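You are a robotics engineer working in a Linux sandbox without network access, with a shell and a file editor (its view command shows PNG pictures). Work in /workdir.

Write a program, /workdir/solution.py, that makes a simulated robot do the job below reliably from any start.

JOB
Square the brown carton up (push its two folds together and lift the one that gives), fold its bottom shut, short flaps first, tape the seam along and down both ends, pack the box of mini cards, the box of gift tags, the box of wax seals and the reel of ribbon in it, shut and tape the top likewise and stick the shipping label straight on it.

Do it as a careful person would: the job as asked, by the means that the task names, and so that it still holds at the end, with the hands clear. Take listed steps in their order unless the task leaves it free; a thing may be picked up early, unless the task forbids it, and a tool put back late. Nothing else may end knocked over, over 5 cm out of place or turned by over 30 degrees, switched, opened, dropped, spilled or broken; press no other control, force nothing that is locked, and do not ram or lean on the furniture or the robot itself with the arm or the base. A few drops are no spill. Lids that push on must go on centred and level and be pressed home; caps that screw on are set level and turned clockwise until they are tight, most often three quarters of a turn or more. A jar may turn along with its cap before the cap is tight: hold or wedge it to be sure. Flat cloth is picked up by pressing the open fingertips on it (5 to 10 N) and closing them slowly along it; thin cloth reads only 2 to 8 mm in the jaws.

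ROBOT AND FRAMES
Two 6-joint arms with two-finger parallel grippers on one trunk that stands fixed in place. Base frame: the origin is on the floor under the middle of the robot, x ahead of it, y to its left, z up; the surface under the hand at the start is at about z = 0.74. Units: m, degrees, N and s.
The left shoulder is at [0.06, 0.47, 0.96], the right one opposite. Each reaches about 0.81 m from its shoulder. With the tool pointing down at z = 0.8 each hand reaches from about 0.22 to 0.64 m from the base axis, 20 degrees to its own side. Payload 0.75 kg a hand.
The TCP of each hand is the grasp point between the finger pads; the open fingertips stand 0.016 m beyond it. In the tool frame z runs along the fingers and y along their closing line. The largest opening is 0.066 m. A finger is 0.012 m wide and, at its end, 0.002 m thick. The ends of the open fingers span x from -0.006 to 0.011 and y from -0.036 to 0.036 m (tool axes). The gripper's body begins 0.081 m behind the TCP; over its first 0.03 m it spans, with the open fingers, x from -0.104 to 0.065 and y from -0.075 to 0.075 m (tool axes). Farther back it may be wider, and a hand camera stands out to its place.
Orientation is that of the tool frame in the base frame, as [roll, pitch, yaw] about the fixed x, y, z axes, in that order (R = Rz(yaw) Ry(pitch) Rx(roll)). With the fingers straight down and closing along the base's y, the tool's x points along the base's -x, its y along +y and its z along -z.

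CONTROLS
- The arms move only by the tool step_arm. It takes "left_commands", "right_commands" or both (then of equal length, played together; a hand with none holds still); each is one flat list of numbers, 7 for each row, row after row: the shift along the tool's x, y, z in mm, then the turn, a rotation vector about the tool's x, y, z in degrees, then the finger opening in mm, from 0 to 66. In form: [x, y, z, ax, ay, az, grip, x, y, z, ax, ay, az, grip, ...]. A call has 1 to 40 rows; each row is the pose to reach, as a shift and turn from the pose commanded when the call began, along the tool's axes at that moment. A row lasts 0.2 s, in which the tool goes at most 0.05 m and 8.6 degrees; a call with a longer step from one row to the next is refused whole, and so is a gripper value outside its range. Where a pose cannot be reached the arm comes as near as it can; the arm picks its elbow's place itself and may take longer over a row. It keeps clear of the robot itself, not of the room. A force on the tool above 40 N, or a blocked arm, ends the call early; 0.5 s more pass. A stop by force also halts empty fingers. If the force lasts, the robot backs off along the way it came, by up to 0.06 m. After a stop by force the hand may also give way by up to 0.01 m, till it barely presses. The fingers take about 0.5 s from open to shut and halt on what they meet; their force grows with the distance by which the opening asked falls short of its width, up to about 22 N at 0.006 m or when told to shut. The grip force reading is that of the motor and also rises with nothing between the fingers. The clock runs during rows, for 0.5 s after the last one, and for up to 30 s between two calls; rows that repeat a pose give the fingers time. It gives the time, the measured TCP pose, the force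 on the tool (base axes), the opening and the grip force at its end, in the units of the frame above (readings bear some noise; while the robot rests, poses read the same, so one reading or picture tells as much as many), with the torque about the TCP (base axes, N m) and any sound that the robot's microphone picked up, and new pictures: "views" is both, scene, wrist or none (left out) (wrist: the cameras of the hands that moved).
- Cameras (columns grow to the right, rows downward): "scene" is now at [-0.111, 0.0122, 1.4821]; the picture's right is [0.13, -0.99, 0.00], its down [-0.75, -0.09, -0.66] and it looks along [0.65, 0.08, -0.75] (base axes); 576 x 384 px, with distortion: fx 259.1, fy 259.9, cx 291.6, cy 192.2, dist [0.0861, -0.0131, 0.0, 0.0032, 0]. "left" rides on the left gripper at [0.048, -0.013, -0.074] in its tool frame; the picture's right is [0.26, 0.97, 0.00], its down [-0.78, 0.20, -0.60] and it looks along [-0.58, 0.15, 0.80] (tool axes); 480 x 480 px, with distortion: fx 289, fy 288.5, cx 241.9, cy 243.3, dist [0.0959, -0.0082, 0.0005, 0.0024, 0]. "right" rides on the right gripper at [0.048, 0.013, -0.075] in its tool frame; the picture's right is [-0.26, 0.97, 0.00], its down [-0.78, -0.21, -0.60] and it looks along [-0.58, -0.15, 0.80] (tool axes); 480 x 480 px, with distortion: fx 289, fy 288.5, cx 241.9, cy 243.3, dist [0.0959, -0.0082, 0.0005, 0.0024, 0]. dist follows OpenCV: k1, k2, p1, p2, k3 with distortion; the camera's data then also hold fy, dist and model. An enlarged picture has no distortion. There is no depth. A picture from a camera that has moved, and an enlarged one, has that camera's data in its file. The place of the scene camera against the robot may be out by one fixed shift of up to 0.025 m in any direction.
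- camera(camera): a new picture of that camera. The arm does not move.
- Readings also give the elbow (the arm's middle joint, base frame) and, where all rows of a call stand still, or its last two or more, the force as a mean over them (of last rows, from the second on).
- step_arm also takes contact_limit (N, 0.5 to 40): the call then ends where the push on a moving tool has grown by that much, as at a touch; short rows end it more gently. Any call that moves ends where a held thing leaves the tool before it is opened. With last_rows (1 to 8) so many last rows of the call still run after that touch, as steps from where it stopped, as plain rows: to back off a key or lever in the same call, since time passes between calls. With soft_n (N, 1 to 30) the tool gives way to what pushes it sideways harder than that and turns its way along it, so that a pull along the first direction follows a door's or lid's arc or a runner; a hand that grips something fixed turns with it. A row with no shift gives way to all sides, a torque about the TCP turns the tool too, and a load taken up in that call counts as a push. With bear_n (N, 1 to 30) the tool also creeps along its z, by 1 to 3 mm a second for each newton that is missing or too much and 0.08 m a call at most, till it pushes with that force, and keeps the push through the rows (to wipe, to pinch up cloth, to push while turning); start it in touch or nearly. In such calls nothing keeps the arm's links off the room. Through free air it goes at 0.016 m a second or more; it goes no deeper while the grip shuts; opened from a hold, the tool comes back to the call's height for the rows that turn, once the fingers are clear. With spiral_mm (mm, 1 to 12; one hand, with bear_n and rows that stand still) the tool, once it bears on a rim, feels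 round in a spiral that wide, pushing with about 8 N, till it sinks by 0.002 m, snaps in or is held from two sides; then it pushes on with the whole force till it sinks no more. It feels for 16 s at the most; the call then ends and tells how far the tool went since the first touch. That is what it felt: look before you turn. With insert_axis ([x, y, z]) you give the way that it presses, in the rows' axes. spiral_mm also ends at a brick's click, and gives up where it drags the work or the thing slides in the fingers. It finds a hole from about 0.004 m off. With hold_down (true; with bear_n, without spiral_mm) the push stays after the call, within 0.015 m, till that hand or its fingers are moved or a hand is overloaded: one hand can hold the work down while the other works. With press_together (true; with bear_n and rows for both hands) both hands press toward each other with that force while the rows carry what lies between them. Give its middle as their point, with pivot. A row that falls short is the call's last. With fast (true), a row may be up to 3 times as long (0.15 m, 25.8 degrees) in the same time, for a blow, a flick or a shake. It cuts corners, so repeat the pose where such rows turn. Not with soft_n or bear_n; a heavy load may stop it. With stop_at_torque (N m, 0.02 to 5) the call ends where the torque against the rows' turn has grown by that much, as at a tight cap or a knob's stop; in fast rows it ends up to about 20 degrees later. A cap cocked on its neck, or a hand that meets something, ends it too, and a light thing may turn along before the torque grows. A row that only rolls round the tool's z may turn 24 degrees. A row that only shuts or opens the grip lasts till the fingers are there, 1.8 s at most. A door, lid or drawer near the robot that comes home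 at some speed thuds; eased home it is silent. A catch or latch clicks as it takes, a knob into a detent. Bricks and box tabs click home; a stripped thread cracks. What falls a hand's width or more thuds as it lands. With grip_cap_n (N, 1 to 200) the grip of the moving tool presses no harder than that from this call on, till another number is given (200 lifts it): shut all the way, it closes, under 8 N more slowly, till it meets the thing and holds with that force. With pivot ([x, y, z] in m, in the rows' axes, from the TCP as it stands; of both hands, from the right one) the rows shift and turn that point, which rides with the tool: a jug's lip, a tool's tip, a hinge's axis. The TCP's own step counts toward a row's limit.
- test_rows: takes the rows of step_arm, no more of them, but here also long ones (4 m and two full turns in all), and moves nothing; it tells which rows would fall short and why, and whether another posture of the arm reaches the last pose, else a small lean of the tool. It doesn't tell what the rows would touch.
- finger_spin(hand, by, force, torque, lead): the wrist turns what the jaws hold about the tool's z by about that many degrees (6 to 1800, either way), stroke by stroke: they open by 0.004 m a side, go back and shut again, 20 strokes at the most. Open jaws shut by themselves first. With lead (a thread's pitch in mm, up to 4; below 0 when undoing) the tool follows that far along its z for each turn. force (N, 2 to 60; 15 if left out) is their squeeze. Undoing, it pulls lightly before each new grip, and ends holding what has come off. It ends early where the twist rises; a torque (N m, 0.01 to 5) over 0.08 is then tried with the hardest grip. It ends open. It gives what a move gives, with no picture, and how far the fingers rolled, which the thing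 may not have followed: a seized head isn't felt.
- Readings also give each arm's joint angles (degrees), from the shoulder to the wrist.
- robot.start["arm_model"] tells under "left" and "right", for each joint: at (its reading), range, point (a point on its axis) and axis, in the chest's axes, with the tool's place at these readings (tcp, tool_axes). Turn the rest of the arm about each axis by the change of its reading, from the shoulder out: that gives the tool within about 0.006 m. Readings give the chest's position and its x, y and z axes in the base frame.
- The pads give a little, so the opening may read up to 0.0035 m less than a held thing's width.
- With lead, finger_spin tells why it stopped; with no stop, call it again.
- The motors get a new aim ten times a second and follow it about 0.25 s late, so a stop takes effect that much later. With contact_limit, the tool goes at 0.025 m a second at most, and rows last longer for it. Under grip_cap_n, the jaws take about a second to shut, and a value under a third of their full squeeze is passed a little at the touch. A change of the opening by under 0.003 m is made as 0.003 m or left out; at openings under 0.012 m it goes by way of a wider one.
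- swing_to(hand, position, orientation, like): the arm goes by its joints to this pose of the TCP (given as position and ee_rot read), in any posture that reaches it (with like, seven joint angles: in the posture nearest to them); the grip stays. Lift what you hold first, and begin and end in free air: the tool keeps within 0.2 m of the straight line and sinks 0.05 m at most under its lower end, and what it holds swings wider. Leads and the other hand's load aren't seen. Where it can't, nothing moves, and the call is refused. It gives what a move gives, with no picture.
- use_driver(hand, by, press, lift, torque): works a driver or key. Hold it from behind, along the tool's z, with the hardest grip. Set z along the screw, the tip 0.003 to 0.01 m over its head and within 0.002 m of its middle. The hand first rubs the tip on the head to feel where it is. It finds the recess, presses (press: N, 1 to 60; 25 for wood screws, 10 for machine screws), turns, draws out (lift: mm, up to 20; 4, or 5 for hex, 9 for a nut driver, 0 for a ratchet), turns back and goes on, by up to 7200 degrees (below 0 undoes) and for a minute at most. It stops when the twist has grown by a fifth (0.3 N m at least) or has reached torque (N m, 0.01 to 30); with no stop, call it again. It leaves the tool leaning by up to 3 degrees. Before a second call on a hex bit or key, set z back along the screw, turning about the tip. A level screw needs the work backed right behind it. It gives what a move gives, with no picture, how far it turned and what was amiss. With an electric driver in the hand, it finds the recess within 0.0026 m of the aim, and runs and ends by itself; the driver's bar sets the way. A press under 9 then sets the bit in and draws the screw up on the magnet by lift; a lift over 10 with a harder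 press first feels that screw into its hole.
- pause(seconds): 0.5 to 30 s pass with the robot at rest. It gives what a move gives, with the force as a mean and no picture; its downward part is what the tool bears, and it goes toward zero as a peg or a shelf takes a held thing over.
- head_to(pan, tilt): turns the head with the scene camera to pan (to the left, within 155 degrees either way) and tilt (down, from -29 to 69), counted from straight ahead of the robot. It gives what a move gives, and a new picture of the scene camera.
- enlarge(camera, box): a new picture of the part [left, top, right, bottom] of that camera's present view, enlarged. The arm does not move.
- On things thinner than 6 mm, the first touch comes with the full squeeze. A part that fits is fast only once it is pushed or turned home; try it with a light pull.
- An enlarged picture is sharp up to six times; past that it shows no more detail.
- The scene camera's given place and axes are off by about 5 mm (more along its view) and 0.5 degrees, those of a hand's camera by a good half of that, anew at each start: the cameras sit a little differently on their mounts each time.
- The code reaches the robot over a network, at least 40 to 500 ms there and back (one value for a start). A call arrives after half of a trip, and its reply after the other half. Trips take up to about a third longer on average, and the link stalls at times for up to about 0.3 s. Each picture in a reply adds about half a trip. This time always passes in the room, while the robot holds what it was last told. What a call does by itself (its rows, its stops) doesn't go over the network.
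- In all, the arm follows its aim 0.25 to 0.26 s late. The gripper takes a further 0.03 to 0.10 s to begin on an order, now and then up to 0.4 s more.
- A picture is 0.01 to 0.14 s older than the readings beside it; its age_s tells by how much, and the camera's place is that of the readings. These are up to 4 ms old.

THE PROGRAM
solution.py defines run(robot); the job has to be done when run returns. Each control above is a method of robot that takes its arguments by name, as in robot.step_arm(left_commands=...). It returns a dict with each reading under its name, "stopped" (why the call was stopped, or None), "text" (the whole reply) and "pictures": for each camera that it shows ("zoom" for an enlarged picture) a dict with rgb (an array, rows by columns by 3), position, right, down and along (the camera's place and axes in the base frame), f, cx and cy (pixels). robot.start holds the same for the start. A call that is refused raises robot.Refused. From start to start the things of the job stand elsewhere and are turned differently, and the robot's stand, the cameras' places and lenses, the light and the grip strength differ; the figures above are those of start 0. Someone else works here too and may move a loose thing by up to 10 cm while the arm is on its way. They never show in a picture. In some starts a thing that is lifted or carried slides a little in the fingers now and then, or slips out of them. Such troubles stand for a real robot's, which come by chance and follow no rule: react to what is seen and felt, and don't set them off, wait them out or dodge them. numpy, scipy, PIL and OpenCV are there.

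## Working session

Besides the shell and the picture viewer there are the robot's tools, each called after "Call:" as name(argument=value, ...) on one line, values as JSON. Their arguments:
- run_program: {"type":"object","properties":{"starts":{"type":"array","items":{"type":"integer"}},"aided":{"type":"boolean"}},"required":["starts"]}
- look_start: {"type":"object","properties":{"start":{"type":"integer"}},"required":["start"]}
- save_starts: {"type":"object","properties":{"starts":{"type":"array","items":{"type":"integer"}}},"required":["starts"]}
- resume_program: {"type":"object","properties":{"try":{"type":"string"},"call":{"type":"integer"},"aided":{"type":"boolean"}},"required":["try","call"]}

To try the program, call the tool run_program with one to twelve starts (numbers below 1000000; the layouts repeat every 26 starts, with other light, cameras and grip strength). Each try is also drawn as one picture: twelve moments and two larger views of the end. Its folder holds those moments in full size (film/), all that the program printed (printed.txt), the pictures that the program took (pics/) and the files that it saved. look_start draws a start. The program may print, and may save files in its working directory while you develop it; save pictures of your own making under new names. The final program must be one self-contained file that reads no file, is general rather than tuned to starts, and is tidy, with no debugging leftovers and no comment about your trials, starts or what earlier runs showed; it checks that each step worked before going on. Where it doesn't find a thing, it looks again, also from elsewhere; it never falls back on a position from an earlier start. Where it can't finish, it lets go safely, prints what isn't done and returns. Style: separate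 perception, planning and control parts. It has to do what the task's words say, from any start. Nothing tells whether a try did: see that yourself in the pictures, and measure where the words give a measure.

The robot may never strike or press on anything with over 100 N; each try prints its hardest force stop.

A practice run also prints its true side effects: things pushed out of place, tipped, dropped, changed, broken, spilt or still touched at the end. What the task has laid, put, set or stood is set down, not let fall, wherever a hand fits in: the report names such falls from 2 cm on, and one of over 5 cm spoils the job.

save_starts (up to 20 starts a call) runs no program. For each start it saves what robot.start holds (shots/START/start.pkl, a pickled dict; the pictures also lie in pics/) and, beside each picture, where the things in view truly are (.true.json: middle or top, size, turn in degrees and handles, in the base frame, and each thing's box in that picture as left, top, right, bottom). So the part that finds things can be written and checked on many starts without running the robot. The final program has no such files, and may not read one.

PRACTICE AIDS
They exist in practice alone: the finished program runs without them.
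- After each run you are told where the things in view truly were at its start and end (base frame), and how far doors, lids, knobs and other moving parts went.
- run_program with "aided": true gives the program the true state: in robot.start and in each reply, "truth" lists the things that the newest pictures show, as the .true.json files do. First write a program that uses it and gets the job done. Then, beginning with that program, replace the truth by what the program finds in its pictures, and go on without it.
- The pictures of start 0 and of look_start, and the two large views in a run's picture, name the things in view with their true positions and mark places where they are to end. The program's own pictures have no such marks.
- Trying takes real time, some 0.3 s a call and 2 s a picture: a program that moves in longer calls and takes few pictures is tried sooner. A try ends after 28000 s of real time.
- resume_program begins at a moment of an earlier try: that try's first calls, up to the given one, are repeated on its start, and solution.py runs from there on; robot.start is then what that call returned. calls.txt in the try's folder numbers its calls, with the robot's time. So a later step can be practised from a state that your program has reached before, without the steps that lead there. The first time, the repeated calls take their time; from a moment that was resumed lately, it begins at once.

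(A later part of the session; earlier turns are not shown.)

Call:
run_program(starts=[46,47,48,49,50,51,52,53,54,55], aided=true)

```text
start 46: the program ran to its end; ended at 535 s after 286 calls; force stops 1, the hardest at 40 N; side effects: none; picture: runs/090_start46/film.png
truly, at the start (base frame, m): box of mini cards middle [0.401, 0.218, 0.757], turned -89.0 degrees; brown carton inside top [0.347, -0.015, 0.813], turned -103.0 degrees; box of gift tags middle [0.34, 0.316, 0.754], turned 3.0 degrees; box of wax seals middle [0.491, 0.308, 0.755], turned -117.0 degrees; reel of ribbon middle [0.549, 0.165, 0.754], turned -145.0 degrees; shipping label middle [0.712, -0.267, 0.815], turned -77.0 degrees; brown carton back wall middle [0.358, -0.162, 0.75], turned to 178.0 degrees (shut 90.0, open 0.0); brown carton left wall middle [0.397, 0.004, 0.747], turned to 2.0 degrees (shut 90.0, open 0.0); brown carton back bottom flap middle [0.275, -0.142, 0.75], turned to 0.0 degrees (shut 90.0, open 0.0); brown carton front bottom flap middle [0.307, -0.006, 0.741], turned to 0.0 degrees (shut 90.0, open 0.0); brown carton left bottom flap middle [0.318, 0.023, 0.747], turned to 0.0 degrees (shut 90.0, open 0.0); pack of tissue paper middle [0.535, 0.45, 0.748], turned 2.0 degrees; brown carton back top flap middle [0.441, -0.181, 0.75], turned to 0.0 degrees (shut 90.0, open 0.0); brown carton front top flap middle [0.474, -0.045, 0.741], turned to 0.0 degrees (shut 90.0, open 0.0); brown carton left top flap middle [0.477, -0.015, 0.747], turned to 0.0 degrees (shut 90.0, open 0.0); blue tape gun middle [0.475, -0.349, 0.769], turned 27.0 degrees
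truly, at the end (base frame, m): brown carton middle [0.394, 0.048, 0.741], turned -41.0 degrees; box of mini cards middle [0.29, 0.433, 0.757], turned -90.0 degrees; brown carton inside top [0.365, 0.014, 0.813], turned -41.0 degrees; box of gift tags middle [0.34, 0.316, 0.754], turned 3.0 degrees; box of wax seals middle [0.491, 0.308, 0.755], turned -117.0 degrees; reel of ribbon middle [0.549, 0.165, 0.754], turned -145.0 degrees; shipping label middle [0.712, -0.267, 0.815], turned -77.0 degrees; brown carton left top flap middle [0.373, 0.174, 0.813], turned to 1.0 degrees (shut 90.0, open 0.0); blue tape gun middle [0.463, -0.362, 0.769], turned 28.0 degrees; brown carton left wall middle [0.319, 0.112, 0.813], turned to 87.5 degrees (shut 90.0, open 0.0); brown carton back top flap middle [0.454, 0.109, 0.884], turned to 1.3 degrees (shut 90.0, open 0.0)
truly, parts that move: brown carton back wall turns from 90 (shut) to 0 (open) degrees: 178 at the start, 45 to 178 on the way, 92.5 at the end; brown carton left wall turns from 90 (shut) to 0 (open) degrees: 2 at the start, 2 to 135 on the way, 87.5 at the end; brown carton back bottom flap turns from 90 (shut) to 0 (open) degrees: 0 at the start, -9.4 to 90.4 on the way, 90.2 at the end; brown carton front bottom flap turns from 90 (shut) to 0 (open) degrees: 0 at the start, 0 to 90.4 on the way, 90.2 at the end; brown carton left bottom flap turns from 90 (shut) to 0 (open) degrees: 0 at the start, 0 to 160.8 on the way, 89.8 at the end; brown carton back top flap turns from 90 (shut) to 0 (open) degrees: 0 at the start, -1.2 to 2.5 on the way, 1.3 at the end; brown carton front top flap turns from 90 (shut) to 0 (open) degrees: 0 at the start, -0.6 to 3 on the way, 1.2 at the end; brown carton left top flap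 turns from 90 (shut) to 0 (open) degrees: 0 at the start, 0 to 2.3 on the way, 1 at the end

start 47: the program ran to its end; ended at 1258 s after 641 calls; force stops 3, the hardest at 40 N; side effects: none; picture: runs/090_start47/film.png
truly, at the start (base frame, m): brown carton middle [0.495, -0.126, 0.741], turned -74.0 degrees; box of mini cards middle [0.6, 0.24, 0.757], turned 9.0 degrees; brown carton inside top [0.453, -0.138, 0.813], turned -74.0 degrees; box of gift tags middle [0.376, 0.275, 0.754], turned 2.0 degrees; box of wax seals middle [0.506, 0.112, 0.755], turned -168.0 degrees; reel of ribbon middle [0.38, 0.129, 0.754], turned 120.0 degrees; shipping label middle [0.741, -0.294, 0.815], turned -98.0 degrees; brown carton left bottom flap middle [0.408, -0.119, 0.747], turned to 0.0 degrees (shut 90.0, open 0.0); brown carton front bottom flap middle [0.413, -0.149, 0.741], turned to 0.0 degrees (shut 90.0, open 0.0); brown carton back bottom flap middle [0.451, -0.284, 0.75], turned to 0.0 degrees (shut 90.0, open 0.0); brown carton left wall middle [0.487, -0.097, 0.747], turned to 2.0 degrees (shut 90.0, open 0.0); brown carton back wall middle [0.534, -0.261, 0.75], turned to 178.0 degrees (shut 90.0, open 0.0); brown carton left top flap middle [0.566, -0.075, 0.747], turned to 0.0 degrees (shut 90.0, open 0.0); brown carton front top flap middle [0.578, -0.103, 0.741], turned to 0.0 degrees (shut 90.0, open 0.0); brown carton back top flap middle [0.616, -0.237, 0.75], turned to 0.0 degrees (shut 90.0, open 0.0)
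truly, at the end (base frame, m): brown carton middle [0.529, 0.117, 0.791], turned 0.0 degrees; box of gift tags middle [0.578, 0.044, 0.76], turned -92.0 degrees; reel of ribbon middle [0.54, 0.01, 0.791], turned 119.0 degrees; shipping label middle [0.741, -0.294, 0.815], turned -98.0 degrees; blue tape gun middle [0.441, -0.492, 0.769], turned 4.0 degrees
truly, parts that move: brown carton left bottom flap turns from 90 (shut) to 0 (open) degrees: 0 at the start, 0 to 159.1 on the way, 89.7 at the end; brown carton front bottom flap turns from 90 (shut) to 0 (open) degrees: 0 at the start, -0.1 to 90.5 on the way, 90.1 at the end; brown carton back bottom flap turns from 90 (shut) to 0 (open) degrees: 0 at the start, -9.1 to 90.4 on the way, 90 at the end; brown carton left wall turns from 90 (shut) to 0 (open) degrees: 2 at the start, 2 to 135 on the way, 87.5 at the end; brown carton back wall turns from 90 (shut) to 0 (open) degrees: 178 at the start, 45 to 178 on the way, 92.5 at the end; brown carton left top flap turns from 90 (shut) to 0 (open) degrees: 0 at the start, -65.8 to 159.5 on the way, 90.9 at the end; brown carton front top flap turns from 90 (shut) to 0 (open) degrees: 0 at the start, -105.6 to 90.4 on the way, 90.2 at the end; brown carton back top flap turns from 90 (shut) to 0 (open) degrees: 0 at the start, -110.4 to 90.4 on the way, 90.2 at the end

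start 48: the program ran to its end; ended at 790 s after 399 calls; force stops 0; side effects: none; picture: runs/090_start48/film.png
truly, at the start (base frame, m): brown carton middle [0.438, 0.095, 0.741], turned -116.0 degrees; box of mini cards middle [0.588, 0.359, 0.757], turned -78.0 degrees; brown carton inside top [0.398, 0.114, 0.813], turned -116.0 degrees; box of gift tags middle [0.344, 0.415, 0.754], turned 163.0 degrees; box of wax seals middle [0.343, 0.29, 0.755], turned 140.0 degrees; reel of ribbon middle [0.48, 0.265, 0.754], turned 150.0 degrees; shipping label middle [0.609, -0.114, 0.815], turned -88.0 degrees; brown carton back bottom flap middle [0.3, 0.007, 0.75], turned to 0.0 degrees (shut 90.0, open 0.0); brown carton back wall middle [0.376, -0.031, 0.75], turned to 178.0 degrees (shut 90.0, open 0.0); brown carton back top flap middle [0.453, -0.068, 0.75], turned to 0.0 degrees (shut 90.0, open 0.0); brown carton front bottom flap middle [0.361, 0.132, 0.741], turned to 0.0 degrees (shut 90.0, open 0.0); brown carton left bottom flap middle [0.377, 0.158, 0.747], turned to 0.0 degrees (shut 90.0, open 0.0); brown carton left wall middle [0.451, 0.122, 0.747], turned to 2.0 degrees (shut 90.0, open 0.0); pack of tissue paper middle [0.485, 0.55, 0.748], turned 2.0 degrees; brown carton front top flap middle [0.515, 0.057, 0.741], turned to 0.0 degrees (shut 90.0, open 0.0); brown carton left top flap middle [0.525, 0.086, 0.747], turned to 0.0 degrees (shut 90.0, open 0.0)
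truly, at the end (base frame, m): brown carton middle [0.293, -0.03, 0.885], turned -89.0 degrees; box of mini cards middle [0.588, 0.359, 0.757], turned -78.0 degrees; box of gift tags middle [0.344, 0.415, 0.754], turned 163.0 degrees; box of wax seals middle [0.343, 0.29, 0.755], turned 140.0 degrees; reel of ribbon middle [0.53, 0.25, 0.754], turned 149.0 degrees; shipping label middle [0.609, -0.114, 0.815], turned -88.0 degrees; brown carton right top flap middle [0.212, -0.134, 0.813], turned to 1.4 degrees (shut 90.0, open 0.0); brown carton right wall middle [0.294, -0.134, 0.813], turned to 87.8 degrees (shut 90.0, open 0.0); blue tape gun middle [0.426, -0.299, 0.769], turned 7.0 degrees; pack of backing boards middle [0.45, -0.495, 0.749], turned -2.0 degrees; pack of tissue paper middle [0.485, 0.55, 0.748], turned 2.0 degrees; brown carton front top flap middle [0.207, -0.031, 0.884], turned to 0.2 degrees (shut 90.0, open 0.0)
truly, parts that move: brown carton back bottom flap turns from 90 (shut) to 0 (open) degrees: 0 at the start, -8.4 to 90.5 on the way, 90.3 at the end; brown carton back wall turns from 90 (shut) to 0 (open) degrees: 178 at the start, 45 to 178 on the way, 92.2 at the end; brown carton back top flap turns from 90 (shut) to 0 (open) degrees: 0 at the start, -0.9 to 3.4 on the way, 1.1 at the end; brown carton front bottom flap turns from 90 (shut) to 0 (open) degrees: 0 at the start, -0.1 to 90.6 on the way, 90.3 at the end; brown carton left bottom flap turns from 90 (shut) to 0 (open) degrees: 0 at the start, 0 to 158.3 on the way, 90 at the end; brown carton left wall turns from 90 (shut) to 0 (open) degrees: 2 at the start, 2 to 135 on the way, 87.8 at the end; brown carton front top flap turns from 90 (shut) to 0 (open) degrees: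 0 at the start, -0.6 to 3.1 on the way, 0.2 at the end; brown carton left top flap turns from 90 (shut) to 0 (open) degrees: 0 at the start, -1.3 to 0.8 on the way, -1.3 at the end

start 49: the program ran to its end; ended at 755 s after 370 calls; force stops 0; side effects: none; picture: runs/090_start49/film.png
truly, at the start (base frame, m): box of mini cards middle [0.322, 0.281, 0.757], turned -104.0 degrees; brown carton inside top [0.456, 0.044, 0.813], turned 174.0 degrees; box of gift tags middle [0.541, 0.291, 0.754], turned -87.0 degrees; box of wax seals middle [0.464, 0.229, 0.755], turned 78.0 degrees; reel of ribbon middle [0.369, 0.381, 0.754], turned 98.0 degrees; shipping label middle [0.598, -0.22, 0.815], turned -90.0 degrees; brown carton back top flap middle [0.305, -0.072, 0.75], turned to 0.0 degrees (shut 90.0, open 0.0); brown carton back wall middle [0.313, 0.013, 0.75], turned to 178.0 degrees (shut 90.0, open 0.0); brown carton front top flap middle [0.444, -0.086, 0.741], turned to 0.0 degrees (shut 90.0, open 0.0); brown carton left top flap middle [0.474, -0.085, 0.747], turned to 0.0 degrees (shut 90.0, open 0.0); brown carton left wall middle [0.482, -0.004, 0.747], turned to 2.0 degrees (shut 90.0, open 0.0); brown carton back bottom flap middle [0.321, 0.098, 0.75], turned to 0.0 degrees (shut 90.0, open 0.0); brown carton front bottom flap middle [0.46, 0.084, 0.741], turned to 0.0 degrees (shut 90.0, open 0.0); brown carton left bottom flap middle [0.49, 0.078, 0.747], turned to 0.0 degrees (shut 90.0, open 0.0); label feeder middle [0.631, -0.22, 0.777], turned -90.0 degrees; blue tape gun middle [0.424, -0.366, 0.769], turned 10.0 degrees
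truly, at the end (base frame, m): brown carton middle [0.359, 0.095, 0.791], turned -52.0 degrees; box of mini cards middle [0.322, 0.281, 0.757], turned -104.0 degrees; box of gift tags middle [0.541, 0.291, 0.754], turned -87.0 degrees; box of wax seals middle [0.275, 0.425, 0.755], turned -90.0 degrees; reel of ribbon middle [0.369, 0.381, 0.754], turned 98.0 degrees; shipping label middle [0.598, -0.22, 0.815], turned -90.0 degrees; brown carton left top flap middle [0.242, 0.13, 0.873], turned to -1.4 degrees (shut 90.0, open 0.0); blue tape gun middle [0.422, -0.366, 0.769], turned 11.0 degrees; brown carton front top flap middle [0.359, 0.095, 0.877], turned to 0.6 degrees (shut 90.0, open 0.0); pack of backing boards middle [0.45, -0.545, 0.749], turned -2.0 degrees; brown carton left wall middle [0.242, 0.13, 0.791], turned to 87.6 degrees (shut 90.0, open 0.0); pack of tissue paper middle [0.485, 0.5, 0.748], turned 2.0 degrees
truly, parts that move: brown carton back top flap turns from 90 (shut) to 0 (open) degrees: 0 at the start, -0.7 to 1.9 on the way, 0.4 at the end; brown carton back wall turns from 90 (shut) to 0 (open) degrees: 178 at the start, 45 to 178 on the way, 92.4 at the end; brown carton front top flap turns from 90 (shut) to 0 (open) degrees: 0 at the start, 0 to 3.9 on the way, 0.6 at the end; brown carton left top flap turns from 90 (shut) to 0 (open) degrees: 0 at the start, -1.8 to 2.8 on the way, -1.4 at the end; brown carton left wall turns from 90 (shut) to 0 (open) degrees: 2 at the start, 2 to 135 on the way, 87.6 at the end; brown carton back bottom flap turns from 90 (shut) to 0 (open) degrees: 0 at the start, -10.3 to 90.5 on the way, 90.2 at the end; brown carton front bottom flap turns from 90 (shut) to 0 (open) degrees: 0 at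 the start, 0 to 90.5 on the way, 90.2 at the end; brown carton left bottom flap turns from 90 (shut) to 0 (open) degrees: 0 at the start, 0 to 158.9 on the way, 89.9 at the end

start 50: the program ran to its end; ended at 591 s after 308 calls; force stops 0; side effects: none; picture: runs/090_start50/film.png
truly, at the start (base frame, m): brown carton middle [0.454, -0.125, 0.741], turned -121.0 degrees; box of mini cards middle [0.38, 0.094, 0.757], turned 27.0 degrees; brown carton inside top [0.416, -0.103, 0.813], turned -121.0 degrees; box of gift tags middle [0.386, 0.201, 0.754], turned -13.0 degrees; box of wax seals middle [0.562, 0.181, 0.755], turned -176.0 degrees; reel of ribbon middle [0.567, 0.084, 0.754], turned -109.0 degrees; shipping label middle [0.76, -0.335, 0.815], turned -90.0 degrees; brown carton back bottom flap middle [0.31, -0.202, 0.75], turned to 0.0 degrees (shut 90.0, open 0.0); brown carton front bottom flap middle [0.381, -0.082, 0.741], turned to 0.0 degrees (shut 90.0, open 0.0); brown carton left bottom flap middle [0.399, -0.058, 0.747], turned to 0.0 degrees (shut 90.0, open 0.0); brown carton back wall middle [0.383, -0.246, 0.75], turned to 178.0 degrees (shut 90.0, open 0.0); brown carton left wall middle [0.47, -0.099, 0.747], turned to 2.0 degrees (shut 90.0, open 0.0); pack of tissue paper middle [0.535, 0.35, 0.748], turned 2.0 degrees; brown carton back top flap middle [0.457, -0.289, 0.75], turned to 0.0 degrees (shut 90.0, open 0.0); brown carton front top flap middle [0.528, -0.169, 0.741], turned to 0.0 degrees (shut 90.0, open 0.0); brown carton left top flap middle [0.54, -0.141, 0.747], turned to 0.0 degrees (shut 90.0, open 0.0)
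truly, at the end (base frame, m): brown carton middle [0.273, -0.061, 0.86], turned -22.0 degrees; box of mini cards middle [0.317, 0.403, 0.757], turned 1.0 degrees; brown carton inside top [0.3, 0.005, 0.905], turned -22.0 degrees; box of gift tags middle [0.386, 0.201, 0.754], turned -13.0 degrees; box of wax seals middle [0.562, 0.181, 0.755], turned -176.0 degrees; reel of ribbon middle [0.567, 0.084, 0.754], turned -109.0 degrees; shipping label middle [0.76, -0.335, 0.815], turned -90.0 degrees; blue tape gun middle [0.432, -0.486, 0.769], turned 13.0 degrees; brown carton back wall middle [0.333, 0.069, 0.86], turned to 92.7 degrees (shut 90.0, open 0.0); brown carton back bottom flap middle [0.319, 0.036, 0.91], turned to 90.3 degrees (shut 90.0, open 0.0); brown carton left bottom flap middle [0.241, 0.027, 0.907], turned to 90.0 degrees (shut 90.0, open 0.0); brown carton front bottom flap middle [0.286, -0.028, 0.91], turned to 90.2 degrees (shut 90.0, open 0.0); brown carton left wall middle [0.209, 0.042, 0.86], turned to 87.3 degrees (shut 90.0, open 0.0)
truly, parts that move: brown carton back bottom flap turns from 90 (shut) to 0 (open) degrees: 0 at the start, -9 to 90.4 on the way, 90.3 at the end; brown carton front bottom flap turns from 90 (shut) to 0 (open) degrees: 0 at the start, 0 to 90.4 on the way, 90.2 at the end; brown carton left bottom flap turns from 90 (shut) to 0 (open) degrees: 0 at the start, 0 to 154.9 on the way, 90 at the end; brown carton back wall turns from 90 (shut) to 0 (open) degrees: 178 at the start, 45 to 178 on the way, 92.7 at the end; brown carton left wall turns from 90 (shut) to 0 (open) degrees: 2 at the start, 2 to 135 on the way, 87.3 at the end; brown carton back top flap turns from 90 (shut) to 0 (open) degrees: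 0 at the start, -1 to 2.7 on the way, 1.9 at the end; brown carton front top flap turns from 90 (shut) to 0 (open) degrees: 0 at the start, -0.4 to 3.4 on the way, 1.4 at the end; brown carton left top flap turns from 90 (shut) to 0 (open) degrees: 0 at the start, -0.2 to 0.1 on the way, -0.2 at the end

start 51: the program ran to its end; ended at 710 s after 351 calls; force stops 0; side effects: none; picture: runs/090_start51/film.png
truly, at the start (base frame, m): brown carton middle [0.37, -0.004, 0.741], turned -69.0 degrees; box of mini cards middle [0.37, 0.226, 0.757], turned 90.0 degrees; brown carton inside top [0.329, -0.02, 0.813], turned -69.0 degrees; box of gift tags middle [0.6, 0.236, 0.754], turned -33.0 degrees; box of wax seals middle [0.471, 0.212, 0.755], turned -157.0 degrees; reel of ribbon middle [0.554, 0.074, 0.754], turned -123.0 degrees; shipping label middle [0.628, -0.237, 0.815], turned -90.0 degrees; brown carton back wall middle [0.42, -0.135, 0.75], turned to 178.0 degrees (shut 90.0, open 0.0); brown carton back bottom flap middle [0.34, -0.165, 0.75], turned to 0.0 degrees (shut 90.0, open 0.0); brown carton back top flap middle [0.5, -0.104, 0.75], turned to 0.0 degrees (shut 90.0, open 0.0); brown carton front bottom flap middle [0.29, -0.034, 0.741], turned to 0.0 degrees (shut 90.0, open 0.0); brown carton left wall middle [0.36, 0.024, 0.747], turned to 2.0 degrees (shut 90.0, open 0.0); brown carton left bottom flap middle [0.283, -0.005, 0.747], turned to 0.0 degrees (shut 90.0, open 0.0); brown carton front top flap middle [0.45, 0.027, 0.741], turned to 0.0 degrees (shut 90.0, open 0.0); brown carton left top flap middle [0.436, 0.054, 0.747], turned to 0.0 degrees (shut 90.0, open 0.0); label feeder middle [0.661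, -0.238, 0.777], turned -90.0 degrees
truly, at the end (base frame, m): brown carton middle [0.414, 0.057, 0.791], turned -52.0 degrees; box of mini cards middle [0.292, 0.424, 0.757], turned 90.0 degrees; brown carton inside top [0.358, 0.013, 0.747], turned -52.0 degrees; box of gift tags middle [0.6, 0.236, 0.754], turned -33.0 degrees; box of wax seals middle [0.471, 0.212, 0.755], turned -157.0 degrees; reel of ribbon middle [0.554, 0.074, 0.754], turned -123.0 degrees; shipping label middle [0.628, -0.237, 0.815], turned -90.0 degrees; brown carton left top flap middle [0.285, 0.104, 0.868], turned to -30.9 degrees (shut 90.0, open 0.0); blue tape gun middle [0.498, -0.441, 0.769], turned 5.0 degrees; brown carton back top flap middle [0.282, -0.055, 0.861], turned to -57.0 degrees (shut 90.0, open 0.0); brown carton right top flap middle [0.435, -0.084, 0.868], turned to -32.6 degrees (shut 90.0, open 0.0)
truly, parts that move: brown carton back wall turns from 90 (shut) to 0 (open) degrees: 178 at the start, 45 to 178 on the way, 92.8 at the end; brown carton back bottom flap turns from 90 (shut) to 0 (open) degrees: 0 at the start, -9 to 90.4 on the way, 90.1 at the end; brown carton back top flap turns from 90 (shut) to 0 (open) degrees: 0 at the start, -111.7 to 3.2 on the way, -57 at the end; brown carton front bottom flap turns from 90 (shut) to 0 (open) degrees: 0 at the start, 0 to 90.4 on the way, 90.2 at the end; brown carton left wall turns from 90 (shut) to 0 (open) degrees: 2 at the start, 2 to 135 on the way, 87.2 at the end; brown carton left bottom flap turns from 90 (shut) to 0 (open) degrees: 0 at the start, 0 to 159.3 on the way, 89.8 at the end; brown carton front top flap turns from 90 (shut) to 0 (open) degrees: 0 at the start, -109.6 to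 3.3 on the way, -55.9 at the end; brown carton left top flap turns from 90 (shut) to 0 (open) degrees: 0 at the start, -65.4 to 0 on the way, -30.9 at the end

start 52: the program ran to its end; ended at 613 s after 310 calls; force stops 0; side effects: none; picture: runs/090_start52/film.png
truly, at the start (base frame, m): brown carton middle [0.319, -0.035, 0.741], turned -62.0 degrees; box of mini cards middle [0.415, 0.158, 0.757], turned 94.0 degrees; brown carton inside top [0.279, -0.056, 0.813], turned -62.0 degrees; box of gift tags middle [0.316, 0.251, 0.754], turned 62.0 degrees; box of wax seals middle [0.575, 0.158, 0.755], turned -81.0 degrees; reel of ribbon middle [0.528, -0.03, 0.754], turned -16.0 degrees; shipping label middle [0.63, -0.294, 0.815], turned -82.0 degrees; brown carton back wall middle [0.383, -0.159, 0.75], turned to 178.0 degrees (shut 90.0, open 0.0); brown carton back bottom flap middle [0.308, -0.199, 0.75], turned to 0.0 degrees (shut 90.0, open 0.0); brown carton back top flap middle [0.459, -0.12, 0.75], turned to 0.0 degrees (shut 90.0, open 0.0); brown carton left top flap middle [0.377, 0.03, 0.747], turned to 0.0 degrees (shut 90.0, open 0.0); brown carton front bottom flap middle [0.243, -0.075, 0.741], turned to 0.0 degrees (shut 90.0, open 0.0); brown carton left wall middle [0.305, -0.008, 0.747], turned to 2.0 degrees (shut 90.0, open 0.0); brown carton front top flap middle [0.394, 0.004, 0.741], turned to 0.0 degrees (shut 90.0, open 0.0); brown carton left bottom flap middle [0.232, -0.047, 0.747], turned to 0.0 degrees (shut 90.0, open 0.0); blue tape gun middle [0.465, -0.467, 0.769], turned 10.0 degrees
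truly, at the end (base frame, m): brown carton middle [0.303, -0.086, 0.86], turned -48.0 degrees; box of mini cards middle [0.276, 0.42, 0.757], turned 91.0 degrees; brown carton inside top [0.355, -0.038, 0.905], turned -48.0 degrees; box of gift tags middle [0.316, 0.251, 0.754], turned 62.0 degrees; box of wax seals middle [0.575, 0.158, 0.755], turned -81.0 degrees; reel of ribbon middle [0.505, -0.299, 0.754], turned -106.0 degrees; shipping label middle [0.63, -0.294, 0.815], turned -82.0 degrees; brown carton front bottom flap middle [0.323, -0.067, 0.932], turned to 52.0 degrees (shut 90.0, open 0.0); brown carton right bottom flap middle [0.403, -0.088, 0.905], turned to 92.5 degrees (shut 90.0, open 0.0); blue tape gun middle [0.465, -0.467, 0.769], turned 10.0 degrees; brown carton right wall middle [0.426, -0.116, 0.86], turned to 87.5 degrees (shut 90.0, open 0.0); pack of tissue paper middle [0.485, 0.4, 0.748], turned 2.0 degrees
truly, parts that move: brown carton back wall turns from 90 (shut) to 0 (open) degrees: 178 at the start, 45 to 178 on the way, 92.5 at the end; brown carton back bottom flap turns from 90 (shut) to 0 (open) degrees: 0 at the start, -7.5 to 90.4 on the way, 53.3 at the end; brown carton back top flap turns from 90 (shut) to 0 (open) degrees: 0 at the start, -0.4 to 1.2 on the way, 0 at the end; brown carton left top flap turns from 90 (shut) to 0 (open) degrees: 0 at the start, 0 to 0 on the way, 0 at the end; brown carton front bottom flap turns from 90 (shut) to 0 (open) degrees: 0 at the start, 0 to 90.4 on the way, 52 at the end; brown carton left wall turns from 90 (shut) to 0 (open) degrees: 2 at the start, 2 to 135 on the way, 87.5 at the end; brown carton front top flap turns from 90 (shut) to 0 (open) degrees: 0 at the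 start, 0 to 3.3 on the way, 1.3 at the end; brown carton left bottom flap turns from 90 (shut) to 0 (open) degrees: 0 at the start, 0 to 163.4 on the way, 93.2 at the end

start 53: the program ran to its end; ended at 650 s after 331 calls; force stops 0; side effects: none; picture: runs/090_start53/film.png
truly, at the start (base frame, m): brown carton middle [0.387, -0.173, 0.741], turned -99.0 degrees; box of mini cards middle [0.333, 0.106, 0.757], turned -104.0 degrees; brown carton inside top [0.343, -0.166, 0.813], turned -99.0 degrees; box of gift tags middle [0.486, 0.183, 0.754], turned 73.0 degrees; box of wax seals middle [0.543, 0.057, 0.755], turned 40.0 degrees; reel of ribbon middle [0.389, 0.003, 0.754], turned 98.0 degrees; shipping label middle [0.75, -0.328, 0.815], turned -80.0 degrees; brown carton left bottom flap middle [0.31, -0.131, 0.747], turned to 0.0 degrees (shut 90.0, open 0.0); brown carton front bottom flap middle [0.302, -0.16, 0.741], turned to 0.0 degrees (shut 90.0, open 0.0); brown carton left wall middle [0.391, -0.143, 0.747], turned to 2.0 degrees (shut 90.0, open 0.0); brown carton back bottom flap middle [0.281, -0.298, 0.75], turned to 0.0 degrees (shut 90.0, open 0.0); brown carton back wall middle [0.365, -0.311, 0.75], turned to 178.0 degrees (shut 90.0, open 0.0); brown carton left top flap middle [0.472, -0.156, 0.747], turned to 0.0 degrees (shut 90.0, open 0.0); brown carton front top flap middle [0.471, -0.186, 0.741], turned to 0.0 degrees (shut 90.0, open 0.0); brown carton back top flap middle [0.45, -0.324, 0.75], turned to 0.0 degrees (shut 90.0, open 0.0); pack of tissue paper middle [0.535, 0.35, 0.748], turned 2.0 degrees
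truly, at the end (base frame, m): brown carton middle [0.292, -0.028, 0.885], turned -89.0 degrees; box of mini cards middle [0.298, 0.391, 0.757], turned -1.0 degrees; brown carton inside top [0.337, -0.027, 0.813], turned -89.0 degrees; box of gift tags middle [0.486, 0.183, 0.754], turned 73.0 degrees; box of wax seals middle [0.571, 0.171, 0.755], turned 65.0 degrees; reel of ribbon middle [0.284, 0.301, 0.754], turned -172.0 degrees; shipping label middle [0.75, -0.328, 0.815], turned -80.0 degrees; blue tape gun middle [0.432, -0.51, 0.769], turned 10.0 degrees; brown carton right top flap middle [0.212, -0.133, 0.813], turned to 1.4 degrees (shut 90.0, open 0.0); brown carton right wall middle [0.294, -0.133, 0.813], turned to 87.2 degrees (shut 90.0, open 0.0); brown carton front top flap middle [0.207, -0.029, 0.884], turned to 0.3 degrees (shut 90.0, open 0.0)
truly, parts that move: brown carton left bottom flap turns from 90 (shut) to 0 (open) degrees: 0 at the start, 0 to 162.5 on the way, 91.4 at the end; brown carton front bottom flap turns from 90 (shut) to 0 (open) degrees: 0 at the start, 0 to 90.5 on the way, 90.2 at the end; brown carton left wall turns from 90 (shut) to 0 (open) degrees: 2 at the start, 2 to 135 on the way, 87.2 at the end; brown carton back bottom flap turns from 90 (shut) to 0 (open) degrees: 0 at the start, -9 to 90.4 on the way, 90.2 at the end; brown carton back wall turns from 90 (shut) to 0 (open) degrees: 178 at the start, 45 to 178 on the way, 92.8 at the end; brown carton left top flap turns from 90 (shut) to 0 (open) degrees: 0 at the start, -0.2 to 1.4 on the way, -0.2 at the end; brown carton front top flap turns from 90 (shut) to 0 (open) degrees: 0 at the start, -0.4 to 3.7 on the way, 0.3 at the end; brown carton back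 top flap turns from 90 (shut) to 0 (open) degrees: 0 at the start, -1.5 to 3 on the way, 1.2 at the end

start 54: the program ran to its end; ended at 694 s after 350 calls; force stops 2, the hardest at 40 N; side effects: none; picture: runs/090_start54/film.png
truly, at the start (base frame, m): brown carton middle [0.431, -0.012, 0.741], turned -78.0 degrees; box of mini cards middle [0.506, 0.183, 0.757], turned 76.0 degrees; brown carton inside top [0.387, -0.021, 0.813], turned -78.0 degrees; box of gift tags middle [0.63, 0.075, 0.754], turned 83.0 degrees; box of wax seals middle [0.334, 0.332, 0.755], turned 154.0 degrees; reel of ribbon middle [0.564, 0.314, 0.754], turned -2.0 degrees; shipping label middle [0.729, -0.285, 0.815], turned -64.0 degrees; brown carton back bottom flap middle [0.377, -0.167, 0.75], turned to 0.0 degrees (shut 90.0, open 0.0); brown carton front bottom flap middle [0.347, -0.03, 0.741], turned to 0.0 degrees (shut 90.0, open 0.0); brown carton left bottom flap middle [0.344, 0.0, 0.747], turned to 0.0 degrees (shut 90.0, open 0.0); brown carton back wall middle [0.461, -0.148, 0.75], turned to 178.0 degrees (shut 90.0, open 0.0); brown carton left wall middle [0.424, 0.018, 0.747], turned to 2.0 degrees (shut 90.0, open 0.0); brown carton back top flap middle [0.544, -0.13, 0.75], turned to 0.0 degrees (shut 90.0, open 0.0); brown carton front top flap middle [0.514, 0.007, 0.741], turned to 0.0 degrees (shut 90.0, open 0.0); brown carton left top flap middle [0.504, 0.035, 0.747], turned to 0.0 degrees (shut 90.0, open 0.0); blue tape gun middle [0.466, -0.328, 0.769], turned 13.0 degrees
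truly, at the end (base frame, m): brown carton middle [0.546, -0.043, 0.86], turned -3.0 degrees; box of mini cards middle [0.304, 0.446, 0.757], turned 180.0 degrees; brown carton inside top [0.55, 0.028, 0.905], turned -3.0 degrees; box of gift tags middle [0.583, 0.156, 0.754], turned 83.0 degrees; box of wax seals middle [0.334, 0.332, 0.755], turned 154.0 degrees; reel of ribbon middle [0.564, 0.314, 0.754], turned -2.0 degrees; shipping label middle [0.729, -0.285, 0.815], turned -64.0 degrees; blue tape gun middle [0.462, -0.332, 0.769], turned 16.0 degrees; pack of tissue paper middle [0.535, 0.45, 0.748], turned 2.0 degrees
truly, parts that move: brown carton back bottom flap turns from 90 (shut) to 0 (open) degrees: 0 at the start, -9 to 90.4 on the way, 89.8 at the end; brown carton front bottom flap turns from 90 (shut) to 0 (open) degrees: 0 at the start, 0 to 90.4 on the way, 90.2 at the end; brown carton left bottom flap turns from 90 (shut) to 0 (open) degrees: 0 at the start, 0 to 163.1 on the way, 91.4 at the end; brown carton back wall turns from 90 (shut) to 0 (open) degrees: 178 at the start, 45 to 178 on the way, 87.4 at the end; brown carton left wall turns from 90 (shut) to 0 (open) degrees: 2 at the start, 2 to 135 on the way, 92.6 at the end; brown carton back top flap turns from 90 (shut) to 0 (open) degrees: 0 at the start, -2.3 to 8.3 on the way, 5.5 at the end; brown carton front top flap turns from 90 (shut) to 0 (open) degrees: 0 at the start, -18.9 to 3.4 on the way, -6.6 at the end; brown carton left top flap turns from 90 (shut) to 0 (open) degrees: 0 at the start, -0.6 to 0.2 on the way, -0.5 at the end

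start 55: the program ran to its end; ended at 735 s after 371 calls; force stops 0; side effects: none; picture: runs/090_start55/film.png
truly, at the start (base frame, m): brown carton middle [0.387, -0.062, 0.741], turned -58.0 degrees; box of mini cards middle [0.629, -0.114, 0.757], turned -98.0 degrees; brown carton inside top [0.349, -0.086, 0.813], turned -58.0 degrees; box of gift tags middle [0.316, 0.131, 0.754], turned -94.0 degrees; box of wax seals middle [0.459, 0.201, 0.755], turned -14.0 degrees; reel of ribbon middle [0.507, 0.106, 0.754], turned 3.0 degrees; shipping label middle [0.685, -0.349, 0.815], turned -103.0 degrees; brown carton left top flap middle [0.44, 0.007, 0.747], turned to 0.0 degrees (shut 90.0, open 0.0); brown carton left wall middle [0.371, -0.037, 0.747], turned to 2.0 degrees (shut 90.0, open 0.0); brown carton front top flap middle [0.459, -0.017, 0.741], turned to 0.0 degrees (shut 90.0, open 0.0); pack of tissue paper middle [0.535, 0.35, 0.748], turned 2.0 degrees; brown carton left bottom flap middle [0.302, -0.08, 0.747], turned to 0.0 degrees (shut 90.0, open 0.0); brown carton front bottom flap middle [0.315, -0.108, 0.741], turned to 0.0 degrees (shut 90.0, open 0.0); brown carton back bottom flap middle [0.389, -0.226, 0.75], turned to 0.0 degrees (shut 90.0, open 0.0); brown carton back wall middle [0.462, -0.181, 0.75], turned to 178.0 degrees (shut 90.0, open 0.0); brown carton back top flap middle [0.534, -0.135, 0.75], turned to 0.0 degrees (shut 90.0, open 0.0)
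truly, at the end (base frame, m): brown carton middle [0.356, 0.099, 0.791], turned -50.0 degrees; box of mini cards middle [0.616, -0.05, 0.757], turned -96.0 degrees; box of gift tags middle [0.296, 0.391, 0.754], turned 1.0 degrees; box of wax seals middle [0.459, 0.201, 0.755], turned -14.0 degrees; reel of ribbon middle [0.277, 0.301, 0.754], turned -87.0 degrees; shipping label middle [0.685, -0.349, 0.815], turned -103.0 degrees; brown carton left top flap middle [0.237, 0.128, 0.873], turned to -1.4 degrees (shut 90.0, open 0.0); brown carton front top flap middle [0.356, 0.099, 0.877], turned to 0.4 degrees (shut 90.0, open 0.0); brown carton left wall middle [0.237, 0.128, 0.791], turned to 87.7 degrees (shut 90.0, open 0.0); blue tape gun middle [0.509, -0.523, 0.769], turned 1.0 degrees
truly, parts that move: brown carton left top flap turns from 90 (shut) to 0 (open) degrees: 0 at the start, -1.8 to 5.8 on the way, -1.4 at the end; brown carton left wall turns from 90 (shut) to 0 (open) degrees: 2 at the start, 2 to 135 on the way, 87.7 at the end; brown carton front top flap turns from 90 (shut) to 0 (open) degrees: 0 at the start, -0.6 to 3.5 on the way, 0.4 at the end; brown carton left bottom flap turns from 90 (shut) to 0 (open) degrees: 0 at the start, 0 to 161.7 on the way, 89.9 at the end; brown carton front bottom flap turns from 90 (shut) to 0 (open) degrees: 0 at the start, 0 to 90.5 on the way, 90.3 at the end; brown carton back bottom flap turns from 90 (shut) to 0 (open) degrees: 0 at the start, -10.1 to 90.4 on the way, 90.2 at the end; brown carton back wall turns from 90 (shut) to 0 (open) degrees: 178 at the start, 45 to 178 on the way, 92.3 at the end; brown carton back top flap turns from 90 (shut) to 0 (open) degrees: 0 at the start, -0.9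 to 3 on the way, 0.5 at the end
```

```bash
cd /workdir; for s in 46 47 48 49 50 51 52 53 54 55; do echo "--- $s"; grep -E "TROUBLE|FAILED|^===|^wall" runs/090_start$s/log.txt | sed 's/=== \([a-z0-9]*\) from call \([0-9]*\).*/\1@\2/' | tr '\n' ';' | cut -c1-1200; echo; done
```

```text
--- 46
calibrate@0;square@58;short@157;tape@195;turn@265;FAILED Stopped('an arm was stopped: stopped in row 4 (left hand): the force on the tool passed its limit at 40 N (the readings are from after the stop)') ['run:1870', 'turn_over:1847', 'carry:1630', 'go:1184', 'play:2044', 'play:1171', 'check:1149'];wall 1070 s, sim 534.5 calls 286;

--- 47
calibrate@0;square@58;short@190;tape@229;turn@301;pack@363;short2@451;tape2@489;#584 TROUBLE an arm was stopped: stopped in row 7 (right hand): the force on the tool passed its limit at 40 N (the readings are from after the stop) ['seal:1817', 'centre:1641', 'carry:1622'];#593 TROUBLE an arm was stopped: stopped in row 7 (right hand): the force on the tool passed its limit at 40 N (the readings are from after the stop) ['seal:1817', 'centre:1641', 'carry:1622'];#623 TROUBLE an arm was stopped: stopped in row 5 (right hand): the force on the tool passed its limit at 40 N (the readings are from after the stop) ['seal:1817', 'centre:1641', 'carry:1624'];FAILED Stopped('an arm was stopped: out of reach') ['run:1836', 'persist:1371', 'seal:1817', 'centre:1641', 'carry:1629', 'go:1184', 'play:2044', 'play:1171', 'check:1149'];wall 2206 s, sim 1257.7 calls 641;

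--- 48
calibrate@0;square@58;#102 TROUBLE the carton is not as it should be ['stand_up:1587', 'square:1571', 'lift_fold:1513'];#143 TROUBLE the carton is not as it should be ['stand_up:1587', 'square:1571', 'lift_fold:1513'];#171 TROUBLE the carton is not as it should be ['stand_up:1587', 'square:1571', 'lift_fold:1513'];short@249;tape@286;turn@375;FAILED Trouble('the carton is not as it should be') ['run:1870', 'turn_over:1849', 'see_standing:1304', 'fit_carton:1288'];wall 1572 s, sim 787.6 calls 399;

--- 49
calibrate@0;square@58;short@164;tape@203;#212 TROUBLE the carton is not as it should be ['seal:1818', 'fold_long_flaps:1691', 'see_standing:1304'];turn@289;#356 TROUBLE the carton is not as it should be ['<lambda>:1871', 'spread_flaps:1865', 'see_standing:1304'];#361 TROUBLE an arm was stopped: out of reach ['<lambda>:1871', 'spread_flaps:1855', 'centre:1641'];FAILED Stopped('an arm was stopped: out of reach') ['run:1871', 'persist:1371', '<lambda>:1871', 'spread_flaps:1855', 'centre:1641', 'carry:1622', 'go:1184', 'play:2044', 'play:1171', 'check:1149'];wall 1384 s, sim 754.9 calls 370;

--- 50
calibrate@0;square@58;short@170;tape@210;turn@285;FAILED Trouble('the carton is not as it should be') ['run:1870', 'turn_over:1849', 'see_standing:1304', 'fit_carton:1288'];wall 1144 s, sim 588.5 calls 308;

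--- 51
calibrate@0;square@58;#104 TROUBLE the fold does not rise ['stand_up:1587', 'square:1571', 'lift_fold:1515'];short@164;tape@200;turn@274;pack@335;#339 TROUBLE the reel of ribbon is not to be seen ['<lambda>:1896', 'pack:1882', 'see_goods:1350'];#343 TROUBLE the reel of ribbon is not to be seen ['<lambda>:1896', 'pack:1882', 'see_goods:1350'];#347 TROUBLE the reel of ribbon is not to be seen ['<lambda>:1896', 'pack:1882', 'see_goods:1350'];FAILED Trouble('the reel of ribbon is not to be seen') ['run:1896', 'persist:1371', '<lambda>:1896', 'pack:1882', 'see_goods:1350'];wall 1373 s, sim 703.0 calls 351;

--- 52
calibrate@0;square@58;#142 TROUBLE the fold does not rise ['stand_up:1587', 'square:1571', 'lift_fold:1515'];short@204;tape@244;#253 TROUBLE the carton is not as it should be ['seal:1818', 'fold_long_flaps:1691', 'see_standing:1304'];#280 TROUBLE the carton is not as it should be ['seal:1818', 'fold_long_flaps:1691', 'see_standing:1304'];#293 TROUBLE the carton is not as it should be ['seal:1818', 'fold_long_flaps:1691', 'see_standing:1304'];FAILED Trouble('the carton is not as it should be') ['run:1836', 'persist:1371', 'seal:1818', 'fold_long_flaps:1691', 'see_standing:1304', 'fit_carton:1288'];wall 1178 s, sim 613.0 calls 310;

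--- 53
calibrate@0;square@58;short@199;tape@237;turn@308;FAILED Trouble('the carton is not as it should be') ['run:1870', 'turn_over:1849', 'see_standing:1304', 'fit_carton:1288'];wall 1359 s, sim 648.3 calls 331;

--- 54
calibrate@0;square@58;#126 TROUBLE the fold does not rise ['stand_up:1587', 'square:1571', 'lift_fold:1515'];short@188;tape@225;#304 TROUBLE an arm was stopped: stopped in row 7 (right hand): the force on the tool passed its limit at 40 N (the readings are from after the stop) ['seal:1817', 'centre:1641', 'carry:1622'];#313 TROUBLE an arm was stopped: stopped in row 7 (right hand): the force on the tool passed its limit at 40 N (the readings are from after the stop) ['seal:1817', 'centre:1641', 'carry:1622'];#344 TROUBLE an arm was stopped: out of reach ['seal:1817', 'centre:1641', 'carry:1629'];FAILED Trouble('the carton is not as it should be') ['run:1836', 'persist:1371', 'seal:1816', 'see_standing:1304', 'fit_carton:1288'];wall 1339 s, sim 694.3 calls 350;

--- 55
calibrate@0;square@58;short@205;tape@244;turn@314;#365 TROUBLE the carton is not as it should be ['<lambda>:1871', 'spread_flaps:1865', 'see_standing:1304'];#368 TROUBLE the carton is not as it should be ['<lambda>:1871', 'spread_flaps:1854', 'see_standing:1304'];FAILED Trouble('the carton is not as it should be') ['run:1871', 'persist:1371', '<lambda>:1871', 'spread_flaps:1854', 'see_standing:1304', 'fit_carton:1288'];wall 1471 s, sim 733.5 calls 371;
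```

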